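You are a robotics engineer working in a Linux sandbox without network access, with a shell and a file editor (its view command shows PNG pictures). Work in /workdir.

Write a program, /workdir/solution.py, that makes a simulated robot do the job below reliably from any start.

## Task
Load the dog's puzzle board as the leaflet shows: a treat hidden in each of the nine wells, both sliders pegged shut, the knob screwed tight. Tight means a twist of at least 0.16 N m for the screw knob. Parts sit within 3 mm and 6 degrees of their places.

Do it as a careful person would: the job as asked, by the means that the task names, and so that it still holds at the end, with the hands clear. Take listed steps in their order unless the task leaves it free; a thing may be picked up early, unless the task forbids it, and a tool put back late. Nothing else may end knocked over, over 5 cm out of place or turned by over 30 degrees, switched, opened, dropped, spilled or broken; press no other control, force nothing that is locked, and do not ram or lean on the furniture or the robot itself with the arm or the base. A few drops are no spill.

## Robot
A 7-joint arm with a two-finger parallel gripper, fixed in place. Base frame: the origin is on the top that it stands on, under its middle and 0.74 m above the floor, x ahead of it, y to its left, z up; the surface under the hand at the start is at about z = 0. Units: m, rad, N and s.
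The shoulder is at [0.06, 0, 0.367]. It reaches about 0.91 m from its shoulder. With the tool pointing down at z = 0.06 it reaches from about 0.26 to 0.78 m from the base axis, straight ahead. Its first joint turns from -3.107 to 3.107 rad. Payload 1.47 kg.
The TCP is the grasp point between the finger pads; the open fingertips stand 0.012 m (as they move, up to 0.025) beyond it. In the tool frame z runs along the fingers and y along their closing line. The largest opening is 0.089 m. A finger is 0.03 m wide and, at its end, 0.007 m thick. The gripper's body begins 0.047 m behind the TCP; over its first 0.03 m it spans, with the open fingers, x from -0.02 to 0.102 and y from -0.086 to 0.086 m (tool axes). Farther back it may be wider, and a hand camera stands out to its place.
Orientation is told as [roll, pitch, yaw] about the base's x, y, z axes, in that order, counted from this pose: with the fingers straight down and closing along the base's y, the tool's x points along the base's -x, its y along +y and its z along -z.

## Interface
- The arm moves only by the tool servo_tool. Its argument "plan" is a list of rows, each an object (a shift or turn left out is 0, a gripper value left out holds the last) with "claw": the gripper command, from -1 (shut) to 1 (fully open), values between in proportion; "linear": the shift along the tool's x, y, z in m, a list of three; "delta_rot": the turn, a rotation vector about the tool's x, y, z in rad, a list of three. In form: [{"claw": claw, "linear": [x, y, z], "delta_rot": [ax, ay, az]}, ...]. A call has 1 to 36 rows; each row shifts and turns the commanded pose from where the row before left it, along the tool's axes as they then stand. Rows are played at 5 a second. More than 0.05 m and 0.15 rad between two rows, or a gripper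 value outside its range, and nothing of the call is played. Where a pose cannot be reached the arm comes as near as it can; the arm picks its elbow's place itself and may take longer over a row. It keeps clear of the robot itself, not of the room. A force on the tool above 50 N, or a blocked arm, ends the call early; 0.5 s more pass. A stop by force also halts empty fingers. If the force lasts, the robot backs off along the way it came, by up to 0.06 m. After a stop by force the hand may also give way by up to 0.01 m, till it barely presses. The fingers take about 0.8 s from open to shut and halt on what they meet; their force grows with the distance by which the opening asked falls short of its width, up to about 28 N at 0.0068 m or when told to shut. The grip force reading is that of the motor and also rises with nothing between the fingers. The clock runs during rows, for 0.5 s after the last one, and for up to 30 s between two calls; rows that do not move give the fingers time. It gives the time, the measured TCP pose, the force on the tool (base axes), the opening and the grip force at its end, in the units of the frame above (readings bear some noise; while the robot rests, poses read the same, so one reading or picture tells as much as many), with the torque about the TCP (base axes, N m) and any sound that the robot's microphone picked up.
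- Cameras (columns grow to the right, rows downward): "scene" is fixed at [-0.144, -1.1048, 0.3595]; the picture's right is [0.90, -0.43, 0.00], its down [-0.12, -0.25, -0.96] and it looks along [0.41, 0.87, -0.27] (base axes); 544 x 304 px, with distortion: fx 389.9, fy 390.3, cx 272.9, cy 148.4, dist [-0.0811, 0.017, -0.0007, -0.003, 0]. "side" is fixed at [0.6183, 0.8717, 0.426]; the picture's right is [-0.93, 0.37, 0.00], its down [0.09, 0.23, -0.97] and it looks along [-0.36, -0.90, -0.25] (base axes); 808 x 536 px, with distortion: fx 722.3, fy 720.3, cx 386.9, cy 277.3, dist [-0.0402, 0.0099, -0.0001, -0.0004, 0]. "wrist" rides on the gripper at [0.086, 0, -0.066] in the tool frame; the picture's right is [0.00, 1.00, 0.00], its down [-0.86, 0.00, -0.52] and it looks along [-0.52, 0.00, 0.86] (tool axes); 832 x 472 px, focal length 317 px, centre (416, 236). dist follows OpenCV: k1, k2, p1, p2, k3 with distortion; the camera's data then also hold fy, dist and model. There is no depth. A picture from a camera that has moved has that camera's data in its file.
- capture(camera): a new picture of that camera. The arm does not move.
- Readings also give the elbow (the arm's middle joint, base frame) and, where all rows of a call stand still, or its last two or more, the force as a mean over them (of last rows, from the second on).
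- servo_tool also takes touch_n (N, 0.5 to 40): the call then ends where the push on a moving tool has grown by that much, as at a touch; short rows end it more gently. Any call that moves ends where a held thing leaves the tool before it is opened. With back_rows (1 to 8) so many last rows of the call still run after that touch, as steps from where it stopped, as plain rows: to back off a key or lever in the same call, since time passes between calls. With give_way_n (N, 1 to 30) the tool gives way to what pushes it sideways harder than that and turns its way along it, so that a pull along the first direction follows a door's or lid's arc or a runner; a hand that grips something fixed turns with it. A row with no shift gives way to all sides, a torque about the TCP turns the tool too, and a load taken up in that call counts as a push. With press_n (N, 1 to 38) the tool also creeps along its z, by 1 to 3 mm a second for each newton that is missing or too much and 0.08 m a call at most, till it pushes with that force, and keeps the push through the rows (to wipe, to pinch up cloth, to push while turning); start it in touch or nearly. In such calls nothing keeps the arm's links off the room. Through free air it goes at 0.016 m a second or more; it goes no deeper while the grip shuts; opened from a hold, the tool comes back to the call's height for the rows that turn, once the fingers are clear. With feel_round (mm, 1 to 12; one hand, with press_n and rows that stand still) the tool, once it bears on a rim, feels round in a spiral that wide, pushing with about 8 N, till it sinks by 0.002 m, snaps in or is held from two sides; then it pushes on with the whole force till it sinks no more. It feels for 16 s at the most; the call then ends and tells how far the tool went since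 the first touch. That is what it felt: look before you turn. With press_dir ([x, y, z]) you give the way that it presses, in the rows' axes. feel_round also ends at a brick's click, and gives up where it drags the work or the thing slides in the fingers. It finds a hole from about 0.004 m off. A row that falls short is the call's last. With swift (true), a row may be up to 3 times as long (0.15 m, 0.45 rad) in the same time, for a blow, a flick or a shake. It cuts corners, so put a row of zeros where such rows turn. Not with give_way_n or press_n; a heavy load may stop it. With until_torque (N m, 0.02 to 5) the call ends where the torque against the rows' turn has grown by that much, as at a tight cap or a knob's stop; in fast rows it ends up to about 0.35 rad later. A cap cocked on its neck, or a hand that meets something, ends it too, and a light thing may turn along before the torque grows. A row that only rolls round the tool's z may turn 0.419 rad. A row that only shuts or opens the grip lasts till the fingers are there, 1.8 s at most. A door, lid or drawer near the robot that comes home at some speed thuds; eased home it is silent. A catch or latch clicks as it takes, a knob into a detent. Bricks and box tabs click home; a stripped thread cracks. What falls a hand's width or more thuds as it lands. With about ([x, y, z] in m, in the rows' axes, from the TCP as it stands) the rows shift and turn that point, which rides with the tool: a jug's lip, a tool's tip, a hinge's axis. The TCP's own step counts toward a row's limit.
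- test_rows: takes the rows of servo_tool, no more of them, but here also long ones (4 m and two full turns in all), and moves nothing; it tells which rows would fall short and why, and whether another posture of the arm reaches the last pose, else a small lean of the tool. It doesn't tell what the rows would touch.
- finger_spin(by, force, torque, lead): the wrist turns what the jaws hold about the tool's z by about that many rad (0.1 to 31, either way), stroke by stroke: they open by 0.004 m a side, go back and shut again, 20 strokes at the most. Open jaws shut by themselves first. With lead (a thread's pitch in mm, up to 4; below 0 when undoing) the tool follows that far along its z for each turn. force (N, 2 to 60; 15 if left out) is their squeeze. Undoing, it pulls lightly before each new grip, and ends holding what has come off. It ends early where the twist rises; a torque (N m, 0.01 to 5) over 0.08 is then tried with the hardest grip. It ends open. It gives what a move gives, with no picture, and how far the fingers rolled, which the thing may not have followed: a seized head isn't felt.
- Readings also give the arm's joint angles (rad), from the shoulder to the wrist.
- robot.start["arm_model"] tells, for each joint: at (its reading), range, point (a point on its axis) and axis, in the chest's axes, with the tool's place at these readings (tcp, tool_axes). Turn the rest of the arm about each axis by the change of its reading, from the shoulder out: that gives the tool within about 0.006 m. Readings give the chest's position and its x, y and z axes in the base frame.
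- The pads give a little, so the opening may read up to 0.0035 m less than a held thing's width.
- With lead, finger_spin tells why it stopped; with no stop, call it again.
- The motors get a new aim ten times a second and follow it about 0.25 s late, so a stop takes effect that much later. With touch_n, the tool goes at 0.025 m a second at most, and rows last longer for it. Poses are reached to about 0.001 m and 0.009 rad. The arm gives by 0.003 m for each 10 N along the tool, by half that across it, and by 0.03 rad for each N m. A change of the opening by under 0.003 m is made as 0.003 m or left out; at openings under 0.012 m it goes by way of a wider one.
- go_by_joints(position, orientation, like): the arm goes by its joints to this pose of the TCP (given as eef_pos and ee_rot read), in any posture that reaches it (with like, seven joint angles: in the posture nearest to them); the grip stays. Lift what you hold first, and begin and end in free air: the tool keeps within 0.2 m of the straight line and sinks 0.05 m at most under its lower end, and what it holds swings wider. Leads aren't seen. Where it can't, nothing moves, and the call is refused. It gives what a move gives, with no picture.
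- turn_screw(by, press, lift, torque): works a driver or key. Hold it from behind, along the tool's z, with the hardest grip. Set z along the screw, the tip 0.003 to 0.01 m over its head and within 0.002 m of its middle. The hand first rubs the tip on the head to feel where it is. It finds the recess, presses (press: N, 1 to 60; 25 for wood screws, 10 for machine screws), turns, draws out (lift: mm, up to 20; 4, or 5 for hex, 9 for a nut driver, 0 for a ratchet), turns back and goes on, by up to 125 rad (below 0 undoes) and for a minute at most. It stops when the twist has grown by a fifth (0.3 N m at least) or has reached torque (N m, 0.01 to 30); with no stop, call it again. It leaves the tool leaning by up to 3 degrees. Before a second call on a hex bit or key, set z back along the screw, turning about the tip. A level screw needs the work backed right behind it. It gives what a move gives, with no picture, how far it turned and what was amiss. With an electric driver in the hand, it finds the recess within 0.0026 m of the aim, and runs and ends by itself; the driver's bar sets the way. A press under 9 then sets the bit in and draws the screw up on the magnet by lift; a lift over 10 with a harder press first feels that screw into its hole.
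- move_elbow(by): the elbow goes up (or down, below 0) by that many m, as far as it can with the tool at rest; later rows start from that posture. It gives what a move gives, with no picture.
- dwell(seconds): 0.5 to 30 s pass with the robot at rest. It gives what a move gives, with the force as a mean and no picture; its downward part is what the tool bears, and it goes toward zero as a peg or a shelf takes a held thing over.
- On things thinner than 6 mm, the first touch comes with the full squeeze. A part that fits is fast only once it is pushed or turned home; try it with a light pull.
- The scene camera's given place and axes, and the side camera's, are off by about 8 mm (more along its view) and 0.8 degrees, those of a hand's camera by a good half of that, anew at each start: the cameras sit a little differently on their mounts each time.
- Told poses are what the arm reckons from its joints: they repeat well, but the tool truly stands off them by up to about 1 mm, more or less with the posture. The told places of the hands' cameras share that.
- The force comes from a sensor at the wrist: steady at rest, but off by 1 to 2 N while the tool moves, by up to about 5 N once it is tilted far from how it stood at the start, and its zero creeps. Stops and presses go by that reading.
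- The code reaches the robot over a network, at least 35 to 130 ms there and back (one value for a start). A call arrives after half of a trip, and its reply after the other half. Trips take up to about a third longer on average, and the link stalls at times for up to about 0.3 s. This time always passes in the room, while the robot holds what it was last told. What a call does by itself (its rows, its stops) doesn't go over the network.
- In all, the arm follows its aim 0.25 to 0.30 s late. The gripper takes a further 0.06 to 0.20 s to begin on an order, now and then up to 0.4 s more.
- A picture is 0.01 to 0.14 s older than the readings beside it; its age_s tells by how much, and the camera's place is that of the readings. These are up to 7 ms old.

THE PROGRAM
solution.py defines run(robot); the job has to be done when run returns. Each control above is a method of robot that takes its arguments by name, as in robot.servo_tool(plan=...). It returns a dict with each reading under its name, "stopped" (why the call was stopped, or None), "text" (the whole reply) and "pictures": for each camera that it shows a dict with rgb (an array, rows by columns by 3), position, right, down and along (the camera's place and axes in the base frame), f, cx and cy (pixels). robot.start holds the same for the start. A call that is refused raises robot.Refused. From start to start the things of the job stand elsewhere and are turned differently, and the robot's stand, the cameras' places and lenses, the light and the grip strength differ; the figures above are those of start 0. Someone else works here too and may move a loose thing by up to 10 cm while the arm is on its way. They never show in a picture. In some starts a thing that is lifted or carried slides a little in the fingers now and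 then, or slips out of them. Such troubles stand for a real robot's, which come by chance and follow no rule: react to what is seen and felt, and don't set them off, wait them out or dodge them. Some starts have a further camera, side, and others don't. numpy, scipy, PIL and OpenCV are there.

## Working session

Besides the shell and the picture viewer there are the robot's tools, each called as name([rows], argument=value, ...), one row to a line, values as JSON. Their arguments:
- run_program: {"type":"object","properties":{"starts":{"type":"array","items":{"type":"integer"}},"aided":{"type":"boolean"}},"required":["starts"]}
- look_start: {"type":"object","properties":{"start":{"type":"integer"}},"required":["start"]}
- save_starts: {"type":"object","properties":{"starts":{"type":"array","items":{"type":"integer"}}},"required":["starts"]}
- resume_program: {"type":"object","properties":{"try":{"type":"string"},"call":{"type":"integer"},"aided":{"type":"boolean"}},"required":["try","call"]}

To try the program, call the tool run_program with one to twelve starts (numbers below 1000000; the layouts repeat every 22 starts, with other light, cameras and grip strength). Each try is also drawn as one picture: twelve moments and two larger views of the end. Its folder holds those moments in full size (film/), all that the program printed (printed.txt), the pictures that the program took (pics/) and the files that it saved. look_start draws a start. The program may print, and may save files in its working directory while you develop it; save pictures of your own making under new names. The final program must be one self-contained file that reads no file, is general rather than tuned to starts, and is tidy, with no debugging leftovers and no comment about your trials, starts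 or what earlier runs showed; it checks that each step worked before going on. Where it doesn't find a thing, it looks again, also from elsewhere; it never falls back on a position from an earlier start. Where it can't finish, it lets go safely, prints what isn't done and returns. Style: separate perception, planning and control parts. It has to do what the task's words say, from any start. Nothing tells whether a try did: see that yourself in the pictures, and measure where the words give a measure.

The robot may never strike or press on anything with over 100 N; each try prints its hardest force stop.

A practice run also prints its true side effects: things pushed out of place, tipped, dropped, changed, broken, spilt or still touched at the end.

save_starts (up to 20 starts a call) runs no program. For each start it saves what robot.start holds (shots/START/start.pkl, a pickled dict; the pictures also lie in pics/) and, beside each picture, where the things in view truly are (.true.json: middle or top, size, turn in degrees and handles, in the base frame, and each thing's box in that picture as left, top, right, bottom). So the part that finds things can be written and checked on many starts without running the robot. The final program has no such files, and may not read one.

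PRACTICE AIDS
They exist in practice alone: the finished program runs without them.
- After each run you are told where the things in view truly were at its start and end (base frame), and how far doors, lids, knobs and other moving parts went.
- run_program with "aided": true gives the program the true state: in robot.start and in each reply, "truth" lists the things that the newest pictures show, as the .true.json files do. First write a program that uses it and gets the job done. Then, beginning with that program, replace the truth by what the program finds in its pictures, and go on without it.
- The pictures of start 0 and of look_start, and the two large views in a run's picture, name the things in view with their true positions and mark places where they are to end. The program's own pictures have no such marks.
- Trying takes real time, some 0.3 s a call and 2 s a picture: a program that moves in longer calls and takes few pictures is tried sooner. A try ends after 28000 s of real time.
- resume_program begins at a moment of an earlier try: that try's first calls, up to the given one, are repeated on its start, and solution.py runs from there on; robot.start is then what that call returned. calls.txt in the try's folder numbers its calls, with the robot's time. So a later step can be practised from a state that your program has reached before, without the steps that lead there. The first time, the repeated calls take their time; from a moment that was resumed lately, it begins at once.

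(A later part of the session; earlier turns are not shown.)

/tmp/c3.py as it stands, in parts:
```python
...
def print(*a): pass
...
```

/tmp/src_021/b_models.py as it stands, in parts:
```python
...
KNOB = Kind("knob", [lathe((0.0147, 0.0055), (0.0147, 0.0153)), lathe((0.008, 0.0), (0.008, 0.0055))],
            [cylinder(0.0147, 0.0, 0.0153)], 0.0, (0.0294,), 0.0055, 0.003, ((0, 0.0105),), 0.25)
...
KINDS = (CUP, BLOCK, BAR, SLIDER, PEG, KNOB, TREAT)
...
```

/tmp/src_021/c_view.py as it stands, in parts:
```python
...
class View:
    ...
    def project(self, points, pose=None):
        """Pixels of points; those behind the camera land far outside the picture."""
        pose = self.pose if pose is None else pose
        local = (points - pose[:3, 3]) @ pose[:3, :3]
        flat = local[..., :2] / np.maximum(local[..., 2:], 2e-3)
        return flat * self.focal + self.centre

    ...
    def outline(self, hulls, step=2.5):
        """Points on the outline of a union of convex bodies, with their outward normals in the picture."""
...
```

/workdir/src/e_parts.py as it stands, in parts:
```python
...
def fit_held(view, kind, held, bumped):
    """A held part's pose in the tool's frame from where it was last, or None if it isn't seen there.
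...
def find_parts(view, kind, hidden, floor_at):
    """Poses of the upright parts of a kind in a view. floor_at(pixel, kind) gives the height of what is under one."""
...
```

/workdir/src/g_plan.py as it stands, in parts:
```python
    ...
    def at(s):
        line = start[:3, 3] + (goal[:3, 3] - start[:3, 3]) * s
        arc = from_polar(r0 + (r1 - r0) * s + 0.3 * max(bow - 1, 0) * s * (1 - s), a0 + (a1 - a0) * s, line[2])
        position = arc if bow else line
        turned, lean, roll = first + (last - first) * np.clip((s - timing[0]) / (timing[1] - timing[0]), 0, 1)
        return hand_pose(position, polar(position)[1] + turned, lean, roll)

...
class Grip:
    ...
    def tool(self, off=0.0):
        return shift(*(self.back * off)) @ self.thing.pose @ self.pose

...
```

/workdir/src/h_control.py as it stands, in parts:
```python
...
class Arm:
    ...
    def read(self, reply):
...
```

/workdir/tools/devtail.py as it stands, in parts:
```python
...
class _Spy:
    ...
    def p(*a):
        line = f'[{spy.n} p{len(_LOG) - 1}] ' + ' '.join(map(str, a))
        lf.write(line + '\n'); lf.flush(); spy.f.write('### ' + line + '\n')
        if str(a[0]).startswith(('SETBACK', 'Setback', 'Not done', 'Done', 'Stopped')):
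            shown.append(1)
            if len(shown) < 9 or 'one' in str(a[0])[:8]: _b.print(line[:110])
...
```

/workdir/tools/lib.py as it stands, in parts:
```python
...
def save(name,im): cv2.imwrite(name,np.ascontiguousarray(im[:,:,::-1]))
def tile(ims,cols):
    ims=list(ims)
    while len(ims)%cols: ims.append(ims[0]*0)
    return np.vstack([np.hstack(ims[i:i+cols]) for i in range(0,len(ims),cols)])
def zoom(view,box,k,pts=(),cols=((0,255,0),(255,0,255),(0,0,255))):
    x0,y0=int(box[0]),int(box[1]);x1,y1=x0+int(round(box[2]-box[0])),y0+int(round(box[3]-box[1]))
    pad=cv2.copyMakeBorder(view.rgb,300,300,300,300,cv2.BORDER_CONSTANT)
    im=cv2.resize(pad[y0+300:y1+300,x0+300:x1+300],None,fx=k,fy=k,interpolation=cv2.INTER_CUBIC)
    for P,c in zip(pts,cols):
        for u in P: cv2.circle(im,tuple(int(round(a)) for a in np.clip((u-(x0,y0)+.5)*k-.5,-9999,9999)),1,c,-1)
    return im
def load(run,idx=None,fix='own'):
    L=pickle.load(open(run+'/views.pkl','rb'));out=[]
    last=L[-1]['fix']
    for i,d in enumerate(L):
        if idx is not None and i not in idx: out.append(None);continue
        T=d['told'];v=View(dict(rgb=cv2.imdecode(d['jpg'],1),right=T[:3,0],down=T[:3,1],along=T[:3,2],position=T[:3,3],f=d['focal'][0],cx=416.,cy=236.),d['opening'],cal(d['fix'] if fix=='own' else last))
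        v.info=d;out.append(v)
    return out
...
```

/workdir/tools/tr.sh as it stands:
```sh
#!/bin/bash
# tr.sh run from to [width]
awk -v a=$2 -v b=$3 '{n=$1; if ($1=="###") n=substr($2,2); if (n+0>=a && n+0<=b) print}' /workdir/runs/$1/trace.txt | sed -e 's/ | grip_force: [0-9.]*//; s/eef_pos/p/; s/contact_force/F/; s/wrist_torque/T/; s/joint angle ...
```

```bash
cd /workdir && cat tools/pic.py; bash tools/tr.sh 024_start141 315 360 200
```

```text
# pic.py run cols scale idx[:x0,y0,x1,y1] ...
exec(open('/workdir/tools/lib.py').read())
run,cols,k='/workdir/runs/'+sys.argv[1].split('/')[-1],int(sys.argv[2]),float(sys.argv[3])
A=[a.split(':') for a in sys.argv[4:]];V=load(run,[int(a[0]) for a in A]);ims=[];box=(0,0,832,472)
for a in A:
    if len(a)>1: box=eval(a[1])
    z=zoom(V[int(a[0])],box,k).copy();cv2.putText(z,a[0],(3,18),0,.6,(255,0,0),2);ims.append(z)
save('/tmp/a.png',tile(ims,cols))
315 capture {'camera': 'wrist'} -> pic 60 None
### [315 p60]   take [ 0.181 -0.221 -0.   ] off 0.8 0 swivel/lean -0.03 -0.0 [-1.009,0.058,-0.037,3.0,0.094,0.087,-0.044]
316 {'plan': 3} -> p: [0.1809,-0.2226,0.0478] | r: [0.0,0.003,2.044] | F: [0.1,-0.4,0.1] | T: [0.06,0.02,0.0] | o: 0.0425 | J: [-1.063,0.229,0.035,2.965,0.15,-0.054,-0.082]
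317 {'plan': 7,'touch_n': 6} -> p: [0.1808,-0.2211,0.0303] | r: [0.005,-0.002,2.044] | F: [0.0,-0.1,0.0] | T: [0.02,0.02,0.0] | o: 0.0425 | J: [-1.065,0.332,0.042,2.941,0.148,-0.129,-0.075]
318 {'plan': 1,'claw': -1.0} -> p: [0.1807,-0.221,0.0303] | r: [0.005,-0.004,2.044] | F: [0.1,-0.2,0.2] | T: [0.04,0.01,0.0] | o: 0.0289 | J: [-1.065,0.332,0.042,2.941,0.148,-0.129,-0.075]
### [318 p60]   gripped 0.0289 27.5 [ 0.525 -0.25   0.385]
319 {'plan': 4} -> p: [0.181,-0.2204,0.0752] | r: [0.005,-0.002,2.044] | F: [0.2,-0.3,-0.5] | T: [0.04,0.04,-0.01] | o: 0.0289 | J: [-0.852,0.058,-0.192,2.997,0.063,0.091,-0.007]
320 test_rows {'plan': 20} -> every row is in reach
321 {'plan': 20} -> p: [0.4617,0.131,0.1064] | r: [-0.002,0.005,-2.084] | F: [0.3,-0.7,-0.7] | T: [0.11,0.06,0.0] | o: 0.0289 | J: [0.028,0.3,0.264,2.424,-0.173,0.429,-0.618]
322 go_by_joints {'position': [0.461700554380834,0.13129601881680839,0.10668727697589088],'orientation': [-0.0019999999999997797,0.0050000000000001155,-2.0839999999999996],'like': [0.4070245275710898,
323 capture {'camera': 'wrist'} -> pic 61 None
### [323 p61]    held knob 0.0 0.89 [-3.119  0.207 -0.133] [-0.06  -0.025  0.056]
### [323 p61]   aim [ 0.465  0.128 -0.001] -134.56 swivel 0.74 [0.384,0.29,-0.065,2.429,0.056,0.421,-0.784]
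324 {'plan': 2} -> p: [0.4642,0.1327,0.0967] | r: [-0.002,0.003,-2.085] | F: [0.1,-0.3,-0.1] | T: [0.05,0.02,-0.01] | o: 0.0289 | J: [0.38,0.325,-0.059,2.414,0.058,0.401,-0.784]
325 {'plan': 1} -> p: [0.4631,0.1322,0.0977] | r: [0.0,-0.005,-2.086] | F: [0.0,-0.4,-0.2] | T: [0.06,0.01,0.0] | o: 0.0289 | J: [0.389,0.323,-0.066,2.412,0.045,0.412,-0.771]
326 {'plan': 8,'touch_n': 6} -> p: [0.4633,0.1325,0.0878] | r: [0.0,-0.005,-2.086] | F: [-1.4,-0.9,4.6] | T: [0.03,0.06,-0.01] | o: 0.0289 | J: [0.387,0.353,-0.061,2.409,0.049,0.384,-0.773]
### [326 p61]   down [-0.133  0.14   1.227] False [-1.4 -0.9  4.6]
327 {'plan': 30,'touch_n': 15,'until_torque': 0.22} -> p: [0.4649,0.1325,0.0878] | r: [0.002,0.007,2.625] | F: [0.8,-1.3,5.6] | T: [-0.06,0.03,0.0] | o: 0.0289 | J: [0.745,0.386,-0.382,2.4,0.351,0.401
328 {'plan': 10,'touch_n': 4} -> p: [0.4627,0.1328,0.0885] | r: [0.005,0.004,2.625] | F: [0.1,-0.4,-0.3] | T: [0.06,0.03,-0.01] | o: 0.0289 | J: [0.75,0.382,-0.386,2.402,0.347,0.407,0.585]
### [328 p61]   thread [1.6 0.  0. ] [-2.2  0.3  0.7] None
329 {'plan': 15} -> p: [0.4629,0.1321,0.0895] | r: [0.002,-0.002,-2.089] | F: [0.3,-0.1,-0.6] | T: [0.01,0.05,0.0] | o: 0.0289 | J: [0.391,0.346,-0.065,2.416,0.052,0.382,-0.773]
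330 {'plan': 3,'touch_n': 5} -> p: [0.4628,0.1324,0.0882] | r: [0.002,-0.002,-2.089] | F: [0.0,-0.1,-0.4] | T: [0.03,0.01,-0.01] | o: 0.0289 | J: [0.391,0.349,-0.065,2.414,0.052,0.38,-0.771]
331 {'plan': 30,'touch_n': 15,'until_torque': 0.22} -> p: [0.464,0.1323,0.0879] | r: [0.004,0.0,2.629] | F: [0.9,-0.6,2.9] | T: [0.02,0.02,0.0] | o: 0.0289 | J: [0.738,0.384,-0.377,2.396,0.347,0.41,0.
332 {'plan': 10,'touch_n': 4} -> p: [0.4639,0.133,0.0898] | r: [0.004,-0.002,2.632] | F: [0.0,-0.3,-0.4] | T: [0.04,0.01,-0.01] | o: 0.0289 | J: [0.74,0.379,-0.38,2.396,0.342,0.417,0.579]
### [332 p61]   thread [ 0.7 -0.2  0.1] [-0.1  0.7  1.9] None
333 {'plan': 15} -> p: [0.4629,0.1321,0.0898] | r: [-0.004,-0.01,-2.088] | F: [-0.2,-0.5,-0.4] | T: [0.07,-0.01,0.0] | o: 0.0289 | J: [0.393,0.347,-0.068,2.405,0.051,0.4,-0.773]
334 {'plan': 4,'touch_n': 5} -> p: [0.4644,0.1325,0.0879] | r: [-0.004,-0.009,-2.089] | F: [0.3,-0.2,-0.3] | T: [0.03,0.05,-0.01] | o: 0.0289 | J: [0.393,0.356,-0.066,2.4,0.052,0.394,-0.771]
335 {'plan': 30,'touch_n': 15,'until_torque': 0.22} -> p: [0.4639,0.132,0.0878] | r: [0.0,0.004,2.625] | F: [0.3,-1.3,4.8] | T: [0.0,0.02,0.01] | o: 0.0289 | J: [0.744,0.384,-0.382,2.402,0.356,0.403,0
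336 {'plan': 10,'touch_n': 4} -> p: [0.4627,0.1324,0.0869] | r: [0.003,0.002,2.627] | F: [-0.7,-1.0,1.5] | T: [0.03,0.04,-0.01] | o: 0.0289 | J: [0.744,0.384,-0.38,2.403,0.354,0.403,0.574] | stopped i
### [336 p61]   thread [ 0.6 -0.5  0. ] [-1.2  0.4 -0.9] stopped in row 4: the force on the tool changed by as much as was aske
337 {'plan': 1} -> p: [0.4633,0.1326,0.0878] | r: [-0.005,0.009,2.627] | F: [-1.2,-1.0,0.1] | T: [0.02,0.08,-0.01] | o: 0.0289 | J: [0.742,0.38,-0.379,2.409,0.36,0.391,0.571]
338 {'plan': 1,'claw': -0.12} -> p: [0.4639,0.1326,0.0881] | r: [-0.005,0.009,2.627] | F: [0.1,-0.2,-0.2] | T: [0.04,0.03,0.0] | o: 0.0386 | J: [0.742,0.38,-0.379,2.407,0.358,0.393,0.572]
339 {'plan': 4} -> p: [0.4633,0.132,0.1376] | r: [-0.005,0.009,2.627] | F: [0.2,-0.1,-0.1] | T: [0.01,0.04,-0.01] | o: 0.0386 | J: [0.813,0.229,-0.478,2.423,0.206,0.517,0.681]
340 go_by_joints {'position': [0.4635228249664868,0.1328033348646356,0.13747038084071334],'orientation': [-0.004999999999999893,0.009000000000000119,2.627],'like': [0.41085556886680463,0.2025135113683
### [340 p61] tighten
341 test_rows {'plan': 14} -> every row is in reach
342 {'plan': 14} -> p: [0.4621,0.1296,0.107] | r: [0.004,0.0,-2.082] | F: [0.0,-0.5,0.0] | T: [0.08,0.01,0.0] | o: 0.0386 | J: [0.159,0.291,0.143,2.426,-0.105,0.428,-0.67]
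343 go_by_joints {'position': [0.4623228249664868,0.1304033348646356,0.10687038084071335],'orientation': [0.0040000000000000036,0.0,-2.081999999999999],'like': [0.4445132615863039,0.28997276715420156,
344 capture {'camera': 'wrist'} -> pic 62 None
### [344 p62]   aim [ 0.466  0.128 -0.   ] -134.56 swivel 0.74 [0.414,0.291,-0.094,2.424,0.061,0.426,-0.789]
345 {'plan': 1,'claw': -0.02} -> p: [0.4627,0.13,0.1063] | r: [0.004,0.0,-2.084] | F: [-0.1,-0.3,-0.1] | T: [0.04,0.0,0.0] | o: 0.0429 | J: [0.414,0.291,-0.093,2.424,0.059,0.426,-0.787]
346 {'plan': 2} -> p: [0.4629,0.1308,0.0982] | r: [0.004,0.0,-2.084] | F: [0.2,-0.5,0.0] | T: [0.07,0.03,0.0] | o: 0.0429 | J: [0.412,0.318,-0.087,2.421,0.063,0.403,-0.789]
347 {'plan': 8,'touch_n': 6} -> p: [0.4623,0.1296,0.0801] | r: [-0.002,0.0,-2.087] | F: [2.4,-2.2,0.8] | T: [0.04,-0.03,-0.01] | o: 0.0437 | J: [0.396,0.372,-0.075,2.414,0.079,0.36,-0.801]
348 go_by_joints {'position': [0.4625812930411854,0.13079789208842682,0.0797664392886881],'orientation': [0.0012027735346351598,9.386239755770909e-05,-2.0866629431094843],'like': [0.396,0.372,-0.075,2
349 {'plan': 1} -> p: [0.4629,0.1305,0.0805] | r: [0.002,0.0,-2.087] | F: [2.3,-1.6,0.1] | T: [0.05,-0.05,0.0] | o: 0.0433 | J: [0.4,0.372,-0.075,2.414,0.077,0.358,-0.798]
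350 {'plan': 1,'claw': -1.0} -> p: [0.4683,0.1292,0.0836] | r: [0.019,0.009,-2.093] | F: [7.1,-4.7,3.2] | T: [-0.07,-0.18,0.01] | o: 0.0304 | J: [0.407,0.367,-0.087,2.414,0.066,0.344,-0.787]
351 {'plan': 30,'touch_n': 15,'until_torque': 0.22} -> p: [0.4619,0.1271,0.0802] | r: [0.005,-0.003,-2.485] | F: [1.3,-1.0,0.1] | T: [0.02,0.01,-0.04] | o: 0.0254 | J: [0.483,0.374,-0.155,2.417,0.143,
### [351 p62]   stroke [ 5.676 -0.96   3.878] [-0.724 -3.06   0.478] 0.392 [ 1.3 -1.   0.1] [0.02,0.01,-0.04] [0.483,0.374,-0.155,2.417,0.143,0.36,-0.452] stopped in row 8: the held thing left the too
352 {'plan': 1,'claw': -0.02} -> p: [0.4618,0.1271,0.0801] | r: [0.005,-0.003,-2.485] | F: [0.3,-0.3,-0.2] | T: [0.05,0.05,0.0] | o: 0.0437 | J: [0.483,0.374,-0.154,2.417,0.143,0.36,-0.452]
353 go_by_joints {'position': [0.4625812930411854,0.13079789208842682,0.0797664392886881],'orientation': [0.0012027735346351598,9.386239755770909e-05,-2.0866629431094843],'like': [0.396,0.372,-0.075,2
354 {'plan': 1} -> p: [0.4626,0.1296,0.0787] | r: [-0.004,-0.006,-2.089] | F: [0.2,-0.4,-0.1] | T: [0.05,0.04,-0.01] | o: 0.0437 | J: [0.387,0.379,-0.066,2.409,0.065,0.363,-0.787]
355 {'plan': 1} -> p: [0.4629,0.1306,0.0799] | r: [0.005,0.004,-2.08] | F: [0.0,-0.2,0.1] | T: [0.03,0.01,-0.01] | o: 0.0437 | J: [0.386,0.372,-0.063,2.419,0.065,0.346,-0.796]
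356 {'plan': 1} -> p: [0.4622,0.1297,0.0799] | r: [-0.005,0.003,-2.089] | F: [0.1,0.1,-0.1] | T: [0.0,0.03,0.0] | o: 0.0437 | J: [0.377,0.372,-0.058,2.416,0.075,0.356,-0.799]
357 {'plan': 1,'claw': -1.0} -> p: [0.4643,0.129,0.0809] | r: [0.004,0.005,-2.091] | F: [3.1,-2.2,0.5] | T: [-0.05,-0.11,0.02] | o: 0.025 | J: [0.38,0.372,-0.063,2.416,0.07,0.351,-0.794]
358 {'plan': 1,'claw': -0.02} -> p: [0.4618,0.1303,0.0797] | r: [-0.005,-0.003,-2.091] | F: [-0.1,-0.2,0.0] | T: [0.03,0.0,0.0] | o: 0.0437 | J: [0.386,0.374,-0.063,2.412,0.068,0.365,-0.787]
359 {'plan': 4} -> p: [0.4621,0.1298,0.1249] | r: [-0.002,-0.002,-2.091] | F: [0.0,-0.2,-0.2] | T: [0.03,0.0,-0.01] | o: 0.0437 | J: [0.393,0.237,-0.077,2.423,0.04,0.485,-0.768]
### [359 p62] Setback: the knob didn't get tight.
### [359 p62] fill ('knob',0.0)
360 test_rows {'plan': 4} -> every row is in reach
```

```bash
cd /workdir && python3 tools/pic.py 024_start141 2 1.6 60:216,150,616,450 61 62 63 && python3 - <<'E'
import pickle
L=pickle.load(open('/workdir/runs/024_start141/views.pkl','rb'))
for i in (59,60,61,62,63,64):
    print(i,[ (t['name'],t['centre'],t['tilt']) for t in L[i]['truth'] if 'knob' in t['name'] or 'board' in t['name']])
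E
```

```text
59 [('puzzle board', [0.465, 0.128, 0.031], 0)]
60 [('puzzle board', [0.465, 0.128, 0.031], 0)]
61 [('puzzle board', [0.465, 0.128, 0.031], 0)]
62 [('puzzle board', [0.465, 0.128, 0.031], 0)]
63 [('puzzle board', [0.461, 0.133, 0.031], 0)]
64 [('puzzle board', [0.461, 0.133, 0.031], 0)]
```

View /tmp/a.png

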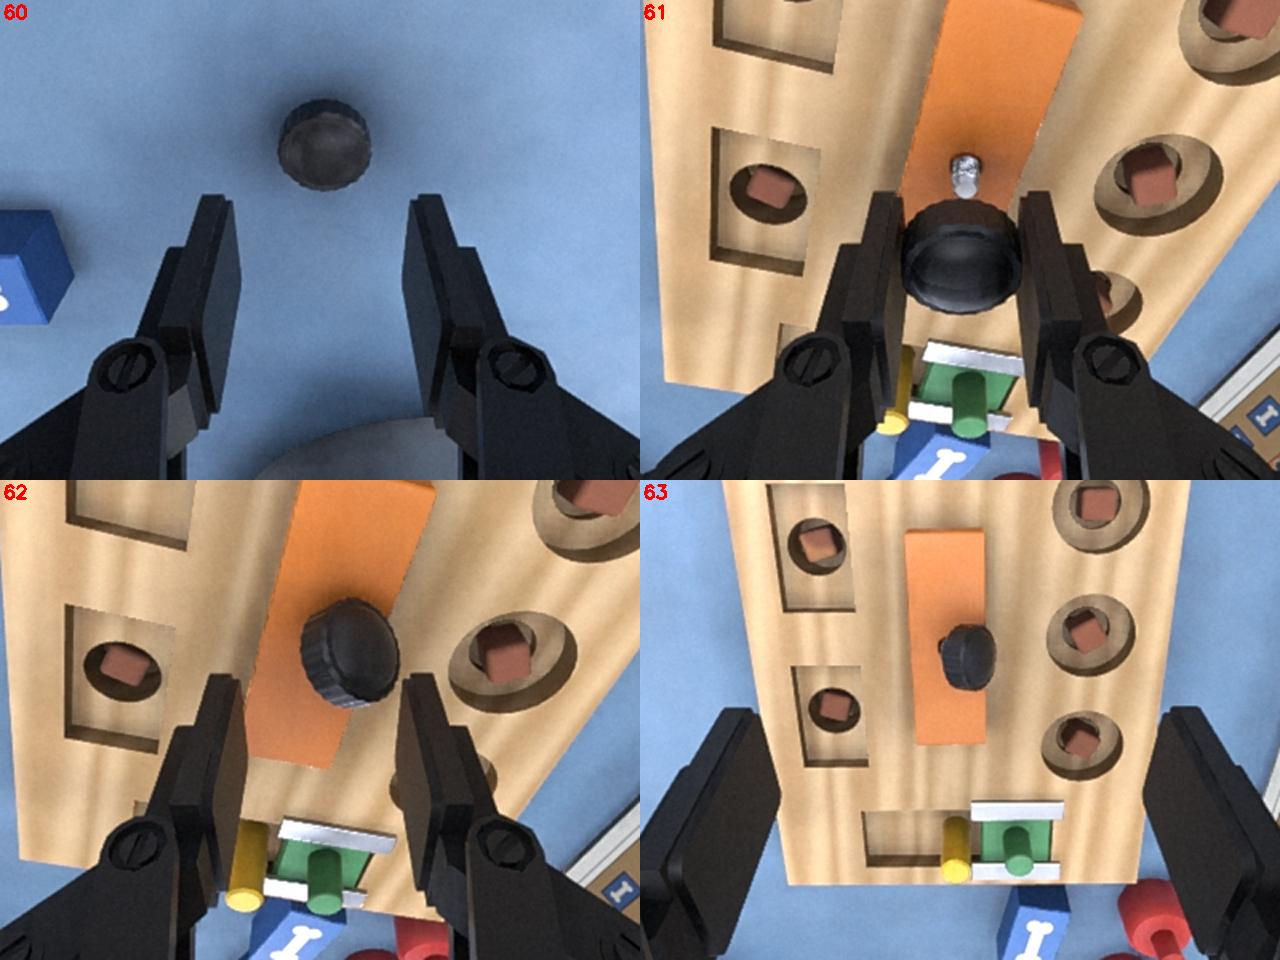

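```bash
cd /workdir && grep -H -E "held knob|thread" runs/024_*/log.txt | cut -c6-130; cat > /tmp/o1.py <<'E'
exec(open('/workdir/tools/lib.py').read())
ims=[]
for run,i in (('024_start141',61),('024_start124',int(sys.argv[1])),('024_start144',int(sys.argv[2]))):
    V=load('/workdir/runs/'+run,[i-1,i,i+1]); v=V[i]; held=v.info['state']['load'][1]
    print(held[:3,3]*1e3)
    new=fit_held(v,KNOB,held,False)
    P=[v.project(v.outline(KNOB.at(v.tool@h))[0]) for h in (held,new)]
    ims.append(zoom(v,(346,240,486,370),4,P))
    v=V[i-1]; t=[p for k,p,*m in V[i].info['state']['loose'] if KINDS[k] is KNOB]
    pose=find_parts(v,KNOB,v.fingers,lambda *a:0.0); print([p[:3,3] for p in pose])
    c=v.project(pose[0][:3,3])
    ims.append(zoom(v,(c[0]-70,c[1]-65,c[0]+70,c[1]+65),4,[v.project(v.outline(KNOB.at(pose[0]))[0])]))
    del V
save('/tmp/a.png',tile(ims[::2]+ims[1::2],3))
E
grep -h "held knob" runs/024_start124/log.txt runs/024_start144/log.txt
```

```text
024_start116/log.txt:[311 p52]    held knob 0.0 0.51 [-0.223 -0.026  0.523] [-0.067 -0.034 -0.042]
024_start116/log.txt:[311 p52]    held knob 0.17 0.72 [-0.857  0.075  0.992] [-0.065 -0.038  0.143]
024_start116/log.txt:[315 p52]   thread [ 0.1  0.  -0.3] [0. 0. 0.] stopped in row 4: the force on the tool changed by as muc
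024_start118/log.txt:[372 p62]    held knob 0.0 0.98 [-0.767  0.113  0.386] [-0.088 -0.053  0.027]
024_start118/log.txt:[376 p62]   thread [-0.3 -0.3 -0.3] [0. 0. 0.] stopped in row 4: the force on the tool changed by as muc
024_start121/log.txt:[355 p60]    held knob 0.0 1.0 [-0.025 -0.076  0.565] [-0.098 -0.055  0.027]
024_start121/log.txt:[361 p60]   thread [ 0.3  0.2 -0.3] [0. 0. 0.] stopped in row 4: the force on the tool changed by as muc
024_start124/log.txt:[283 p52]    held knob 0.0 1.0 [ 0.2   -0.127  0.084] [ 0.08  -0.005 -0.08 ]
024_start124/log.txt:[301 p54]    held knob 0.0 1.0 [-0.494  0.058  0.374] [ 0.051  0.051 -0.048]
024_start124/log.txt:[307 p55]    held knob 0.0 1.0 [-0.17   0.013  0.182] [ 0.023  0.021 -0.032]
024_start124/log.txt:[312 p56]    held knob 0.0 0.98 [-0.12   0.006  0.097] [0.013 0.013 0.031]
024_start124/log.txt:[317 p57]    held knob 0.0 1.0 [ 0.001 -0.008 -0.017] [-0.003 -0.003  0.026]
024_start124/log.txt:[322 p58]    held knob 0.0 0.97 [-0.009  0.004 -0.008] [-0.001 -0.     0.051]
024_start124/log.txt:[326 p58]   thread [ 0.5  0.5 -0.2] [0. 0. 0.] stopped in row 7: the force on the tool changed by as muc
024_start125/log.txt:[350 p59]    held knob 0.0 0.69 [-0.241  0.08   0.548] [-0.08  -0.045  0.002]
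024_start125/log.txt:[354 p59]   thread [-0.2 -0.4 -0.4] [0.  0.1 0. ] stopped in row 7: the force on the tool changed by as 
024_start130/log.txt:[322 p54]    held knob 0.0 1.0 [-0.38  -0.398  0.499] [-0.088 -0.052 -0.038]
024_start130/log.txt:[327 p54]   thread [-0.1  0.9 -0.2] [0. 0. 0.] stopped in row 1: the force on the tool changed by as muc
024_start135/log.txt:[440 p75]    held knob 0.0 1.0 [-0.704 -0.173  0.303] [-0.032 -0.019 -0.039]
024_start135/log.txt:[456 p77]    held knob 0.0 0.96 [-0.586 -0.229  0.248] [-0.032 -0.063 -0.002]
024_start135/log.txt:[460 p77]   thread [ 1.3  0.5 -0.1] [ 0.1 -0.1  0. ] stopped in row 4: the force on the tool changed by 
024_start137/log.txt:[316 p52]    held knob 0.0 1.0 [-0.643  0.008  0.428] [-0.083 -0.051 -0.006]
024_start137/log.txt:[320 p52]   thread [ 0.   0.3 -0.3] [0. 0. 0.] stopped in row 4: the force on the tool changed by as muc
024_start141/log.txt:[323 p61]    held knob 0.0 0.89 [-3.119  0.207 -0.133] [-0.06  -0.025  0.056]
024_start141/log.txt:[328 p61]   thread [1.6 0.  0. ] [-2.2  0.3  0.7] None
024_start141/log.txt:[332 p61]   thread [ 0.7 -0.2  0.1] [-0.1  0.7  1.9] None
024_start141/log.txt:[336 p61]   thread [ 0.6 -0.5  0. ] [-1.2  0.4 -0.9] stopped in row 4: the force on the tool changed by 
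024_start144/log.txt:[343 p63]    held knob 0.0 0.98 [-0.378  0.374  0.543] [-0.122 -0.031 -0.002]
024_start144/log.txt:[348 p63]   thread [-0.2 -0.2 -0.4] [0. 0. 0.] stopped in row 8: the force on the tool changed by as muc
024_start148/log.txt:[311 p52]    held knob 0.0 0.62 [-0.33   0.111  0.578] [-0.09  -0.02   0.045]
024_start148/log.txt:[311 p52]    held knob 0.17 0.79 [-0.984  0.256  1.165] [-0.086 -0.022  0.039]
024_start148/log.txt:[315 p52]   thread [ 0.9  0.8 -0.2] [0. 0. 0.] stopped in row 4: the force on the tool changed by as muc
[283 p52]    held knob 0.0 1.0 [ 0.2   -0.127  0.084] [ 0.08  -0.005 -0.08 ]
[301 p54]    held knob 0.0 1.0 [-0.494  0.058  0.374] [ 0.051  0.051 -0.048]
[307 p55]    held knob 0.0 1.0 [-0.17   0.013  0.182] [ 0.023  0.021 -0.032]
[312 p56]    held knob 0.0 0.98 [-0.12   0.006  0.097] [0.013 0.013 0.031]
[317 p57]    held knob 0.0 1.0 [ 0.001 -0.008 -0.017] [-0.003 -0.003  0.026]
[322 p58]    held knob 0.0 0.97 [-0.009  0.004 -0.008] [-0.001 -0.     0.051]
[343 p63]    held knob 0.0 0.98 [-0.378  0.374  0.543] [-0.122 -0.031 -0.002]
```

```bash
cd /workdir && python3 /tmp/o1.py 54 63
```

```text
[ 0.52520996 -0.         30.58393599]
   held knob 0.0 0.89 [-3.11871267  0.20710935 -0.13319869] [-0.06027737 -0.02491122  0.0560969 ]
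[array([ 0.18115977, -0.22105717, -0.        ])]
[ 0.3334825  -0.         30.67678049]
   held knob 0.0 1.0 [-0.49407583  0.05810194  0.37410526] [ 0.0510809   0.05144006 -0.048449  ]
[array([ 0.24994972, -0.46981025, -0.        ])]
[-0.26327059 -0.         30.95144335]
   held knob 0.0 0.98 [-0.37769799  0.37412939  0.54304981] [-0.12178859 -0.03062746 -0.00201651]
[array([ 0.1570247 , -0.68549755, -0.        ])]
```

View /tmp/a.png

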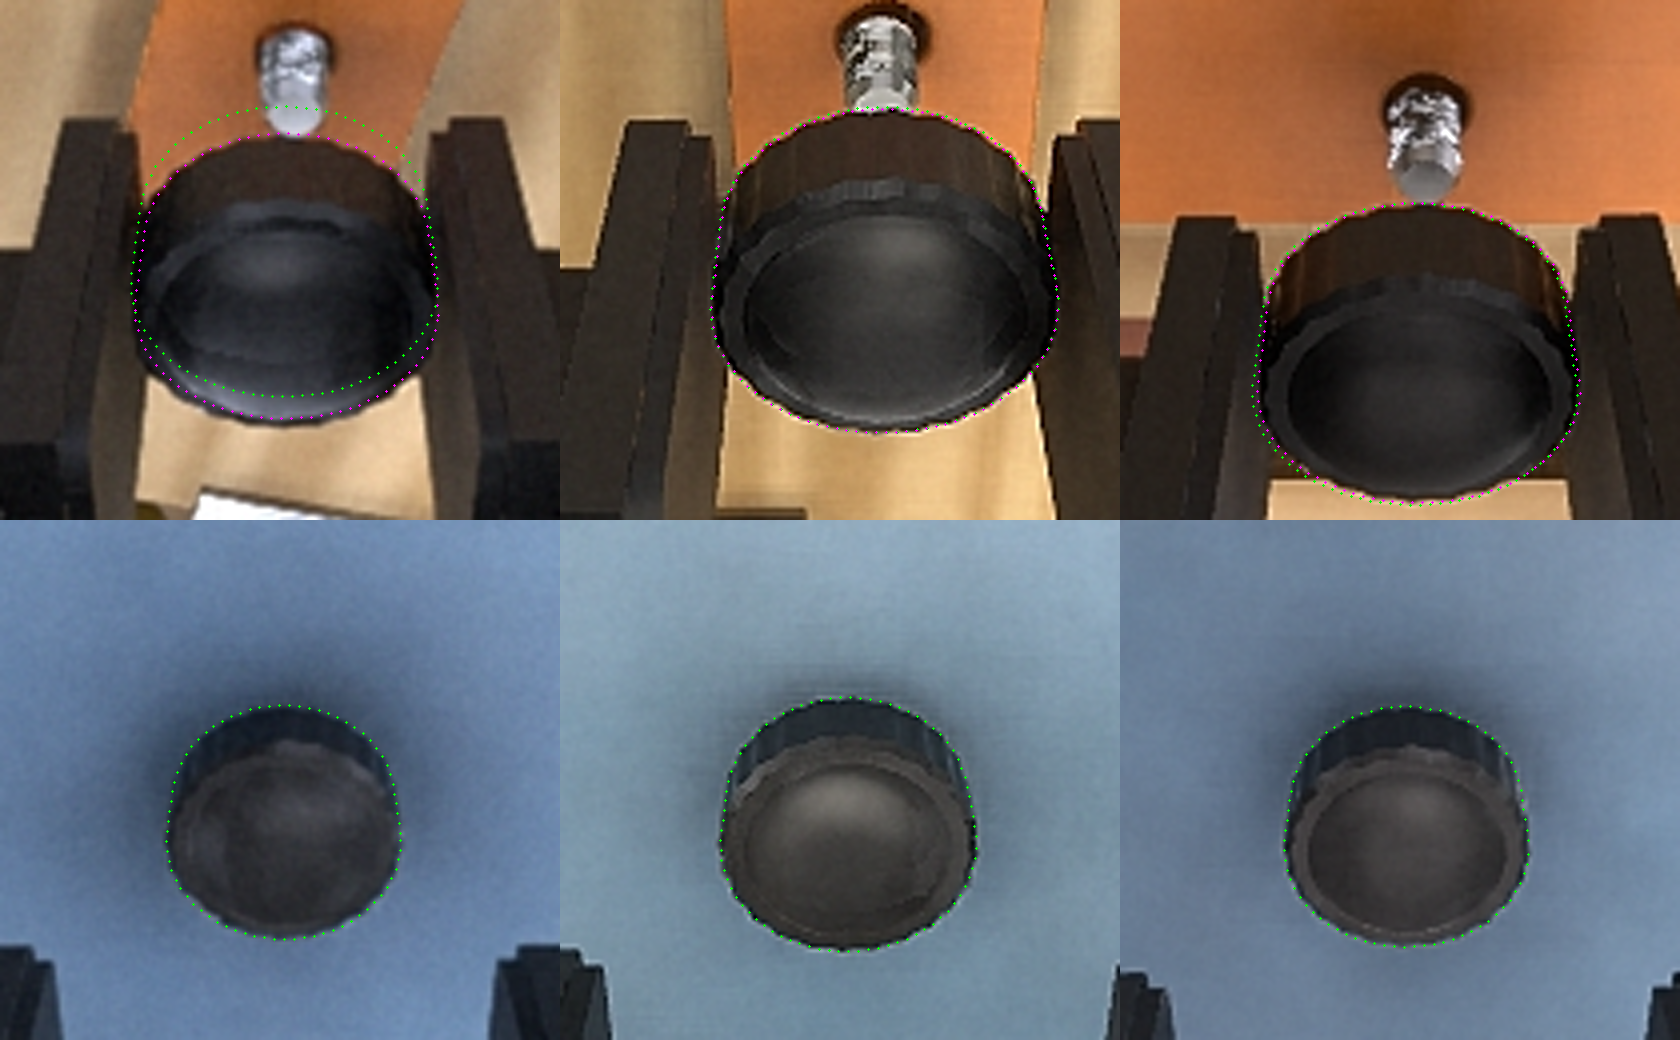

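```bash
cd /workdir && python3 - <<'E'
import pickle,numpy as np
np.set_printoptions(precision=2,suppress=True,linewidth=200)
M,_=pickle.load(open('/workdir/runs/024_start117/moves.pkl','rb'))
for m in M:
    if m['n']>=296: print(m['n'],m['name'][:5],len(m['k'].get('plan',[])),np.array(m['q1']),np.array(m['p1'][0]),np.array(m['p1'][1]),round(m['t'],1))
E
grep -E "fill|Setb" runs/024_start117/log.txt | tail -42 | head -8
```

```text
297 servo 3 [-0.8   0.95 -0.02  1.31  0.33  1.41 -2.72] [ 0.48 -0.34  0.09] [ 0.01  0.6  -1.38] 1.6
298 servo 1 [-0.8   0.95 -0.02  1.31  0.33  1.42 -2.72] [ 0.48 -0.33  0.1 ] [ 0.01  0.6  -1.38] 0.8
299 servo 1 [-0.8   0.95 -0.02  1.31  0.33  1.42 -2.71] [ 0.48 -0.34  0.1 ] [-0.    0.6  -1.38] 0.9
300 servo 13 [-0.8   0.96 -0.02  1.31  0.33  1.41 -2.71] [ 0.48 -0.34  0.09] [-0.    0.6  -1.38] 2.0
301 servo 17 [-0.8   0.99 -0.02  1.29  0.33  1.39 -2.72] [ 0.48 -0.34  0.07] [-0.    0.6  -1.38] 4.0
302 servo 1 [-0.8   0.99 -0.02  1.29  0.33  1.39 -2.72] [ 0.48 -0.34  0.07] [-0.    0.6  -1.38] 1.0
303 servo 4 [-0.81  0.9  -0.01  1.31  0.32  1.46 -2.69] [ 0.48 -0.34  0.12] [-0.01  0.6  -1.38] 1.4
306 servo 20 [-0.75  0.11  0.01  2.45  1.76  0.26 -2.09] [ 0.41 -0.33  0.19] [-0.01  0.68  2.8 ] 10.5
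307 go_by 0 [ 0.06  0.15 -0.82  2.46  1.76  0.36 -2.04] [ 0.41 -0.33  0.19] [-0.01  0.68  2.8 ] 1.9
308 servo 3 [ 0.22  0.19 -0.88  2.4   2.45  0.11 -2.3 ] [ 0.39 -0.33  0.19] [0.   0.7  2.42] 1.2
309 go_by 0 [ 0.42  0.25 -1.07  2.43  2.33  0.15 -2.13] [ 0.39 -0.33  0.19] [0.   0.69 2.42] 1.1
310 servo 3 [ 0.59  0.45 -1.16  2.35  2.7  -0.02 -2.01] [ 0.38 -0.32  0.19] [-0.01  0.7   2.04] 1.3
311 go_by 0 [ 0.69  0.54 -1.21  2.41  2.38  0.04 -1.6 ] [ 0.38 -0.32  0.19] [-0.01  0.71  2.04] 1.3
312 servo 10 [-0.05  0.81 -0.51  1.69  2.74 -1.03 -0.98] [ 0.34 -0.31  0.19] [0.01 0.76 0.77] 2.7
313 go_by 0 [-0.4   0.73 -0.01  1.73  2.39 -1.16 -0.69] [ 0.34 -0.31  0.19] [0.01 0.75 0.77] 1.4
314 go_by 0 [-0.68  0.76  0.36  1.76  2.18 -1.29 -0.54] [ 0.34 -0.31  0.19] [0.01 0.75 0.77] 1.3
315 servo 3 [-0.71  0.9   0.32  1.51  2.35 -1.47 -0.44] [ 0.33 -0.31  0.19] [-0.    0.77  0.39] 1.2
316 go_by 0 [-0.47  0.88 -0.05  1.47  2.59 -1.36 -0.62] [ 0.33 -0.31  0.19] [-0.    0.77  0.38] 1.3
317 servo 14 [-0.74  0.9   0.02  2.09  2.76 -0.94 -0.06] [ 0.14 -0.18  0.06] [-0.    0.79 -0.3 ] 3.4
318 go_by 0 [-1.02  0.94  0.34  2.12  2.49 -1.03  0.21] [ 0.14 -0.18  0.06] [ 0.    0.79 -0.3 ] 1.3
319 go_by 0 [-1.22  1.01  0.56  2.15  2.32 -1.14  0.39] [ 0.14 -0.18  0.06] [-0.    0.79 -0.31] 1.0
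320 go_by 0 [-1.4   1.13  0.76  2.19  2.15 -1.29  0.54] [ 0.14 -0.18  0.06] [-0.    0.79 -0.3 ] 1.1
322 servo 3 [-1.4   1.16  0.71  2.21  2.1  -1.23  0.57] [ 0.12 -0.18  0.04] [-0.    0.79 -0.31] 1.8
323 servo 7 [-1.4   1.16  0.68  2.24  2.08 -1.19  0.59] [ 0.11 -0.18  0.03] [ 0.    0.78 -0.31] 2.0
324 servo 1 [-1.4   1.16  0.68  2.24  2.08 -1.19  0.59] [ 0.11 -0.18  0.03] [ 0.    0.78 -0.32] 1.2
325 servo 4 [-1.41  1.13  0.77  2.18  2.16 -1.28  0.54] [ 0.14 -0.19  0.06] [ 0.    0.78 -0.32] 1.5
[205 p38] fill ('slider', 0.126)
[223 p41] fill ('peg', -0.126)
[235 p42] Setback: the peg slipped out of the fingers.
[235 p42] fill ('peg', -0.126)
[247 p46] fill ('peg', -0.126)
[264 p48] fill ('peg', -0.126)
[283 p51] fill ('peg', 0.126)
[304 p54] fill ('bar', 0.0)
```

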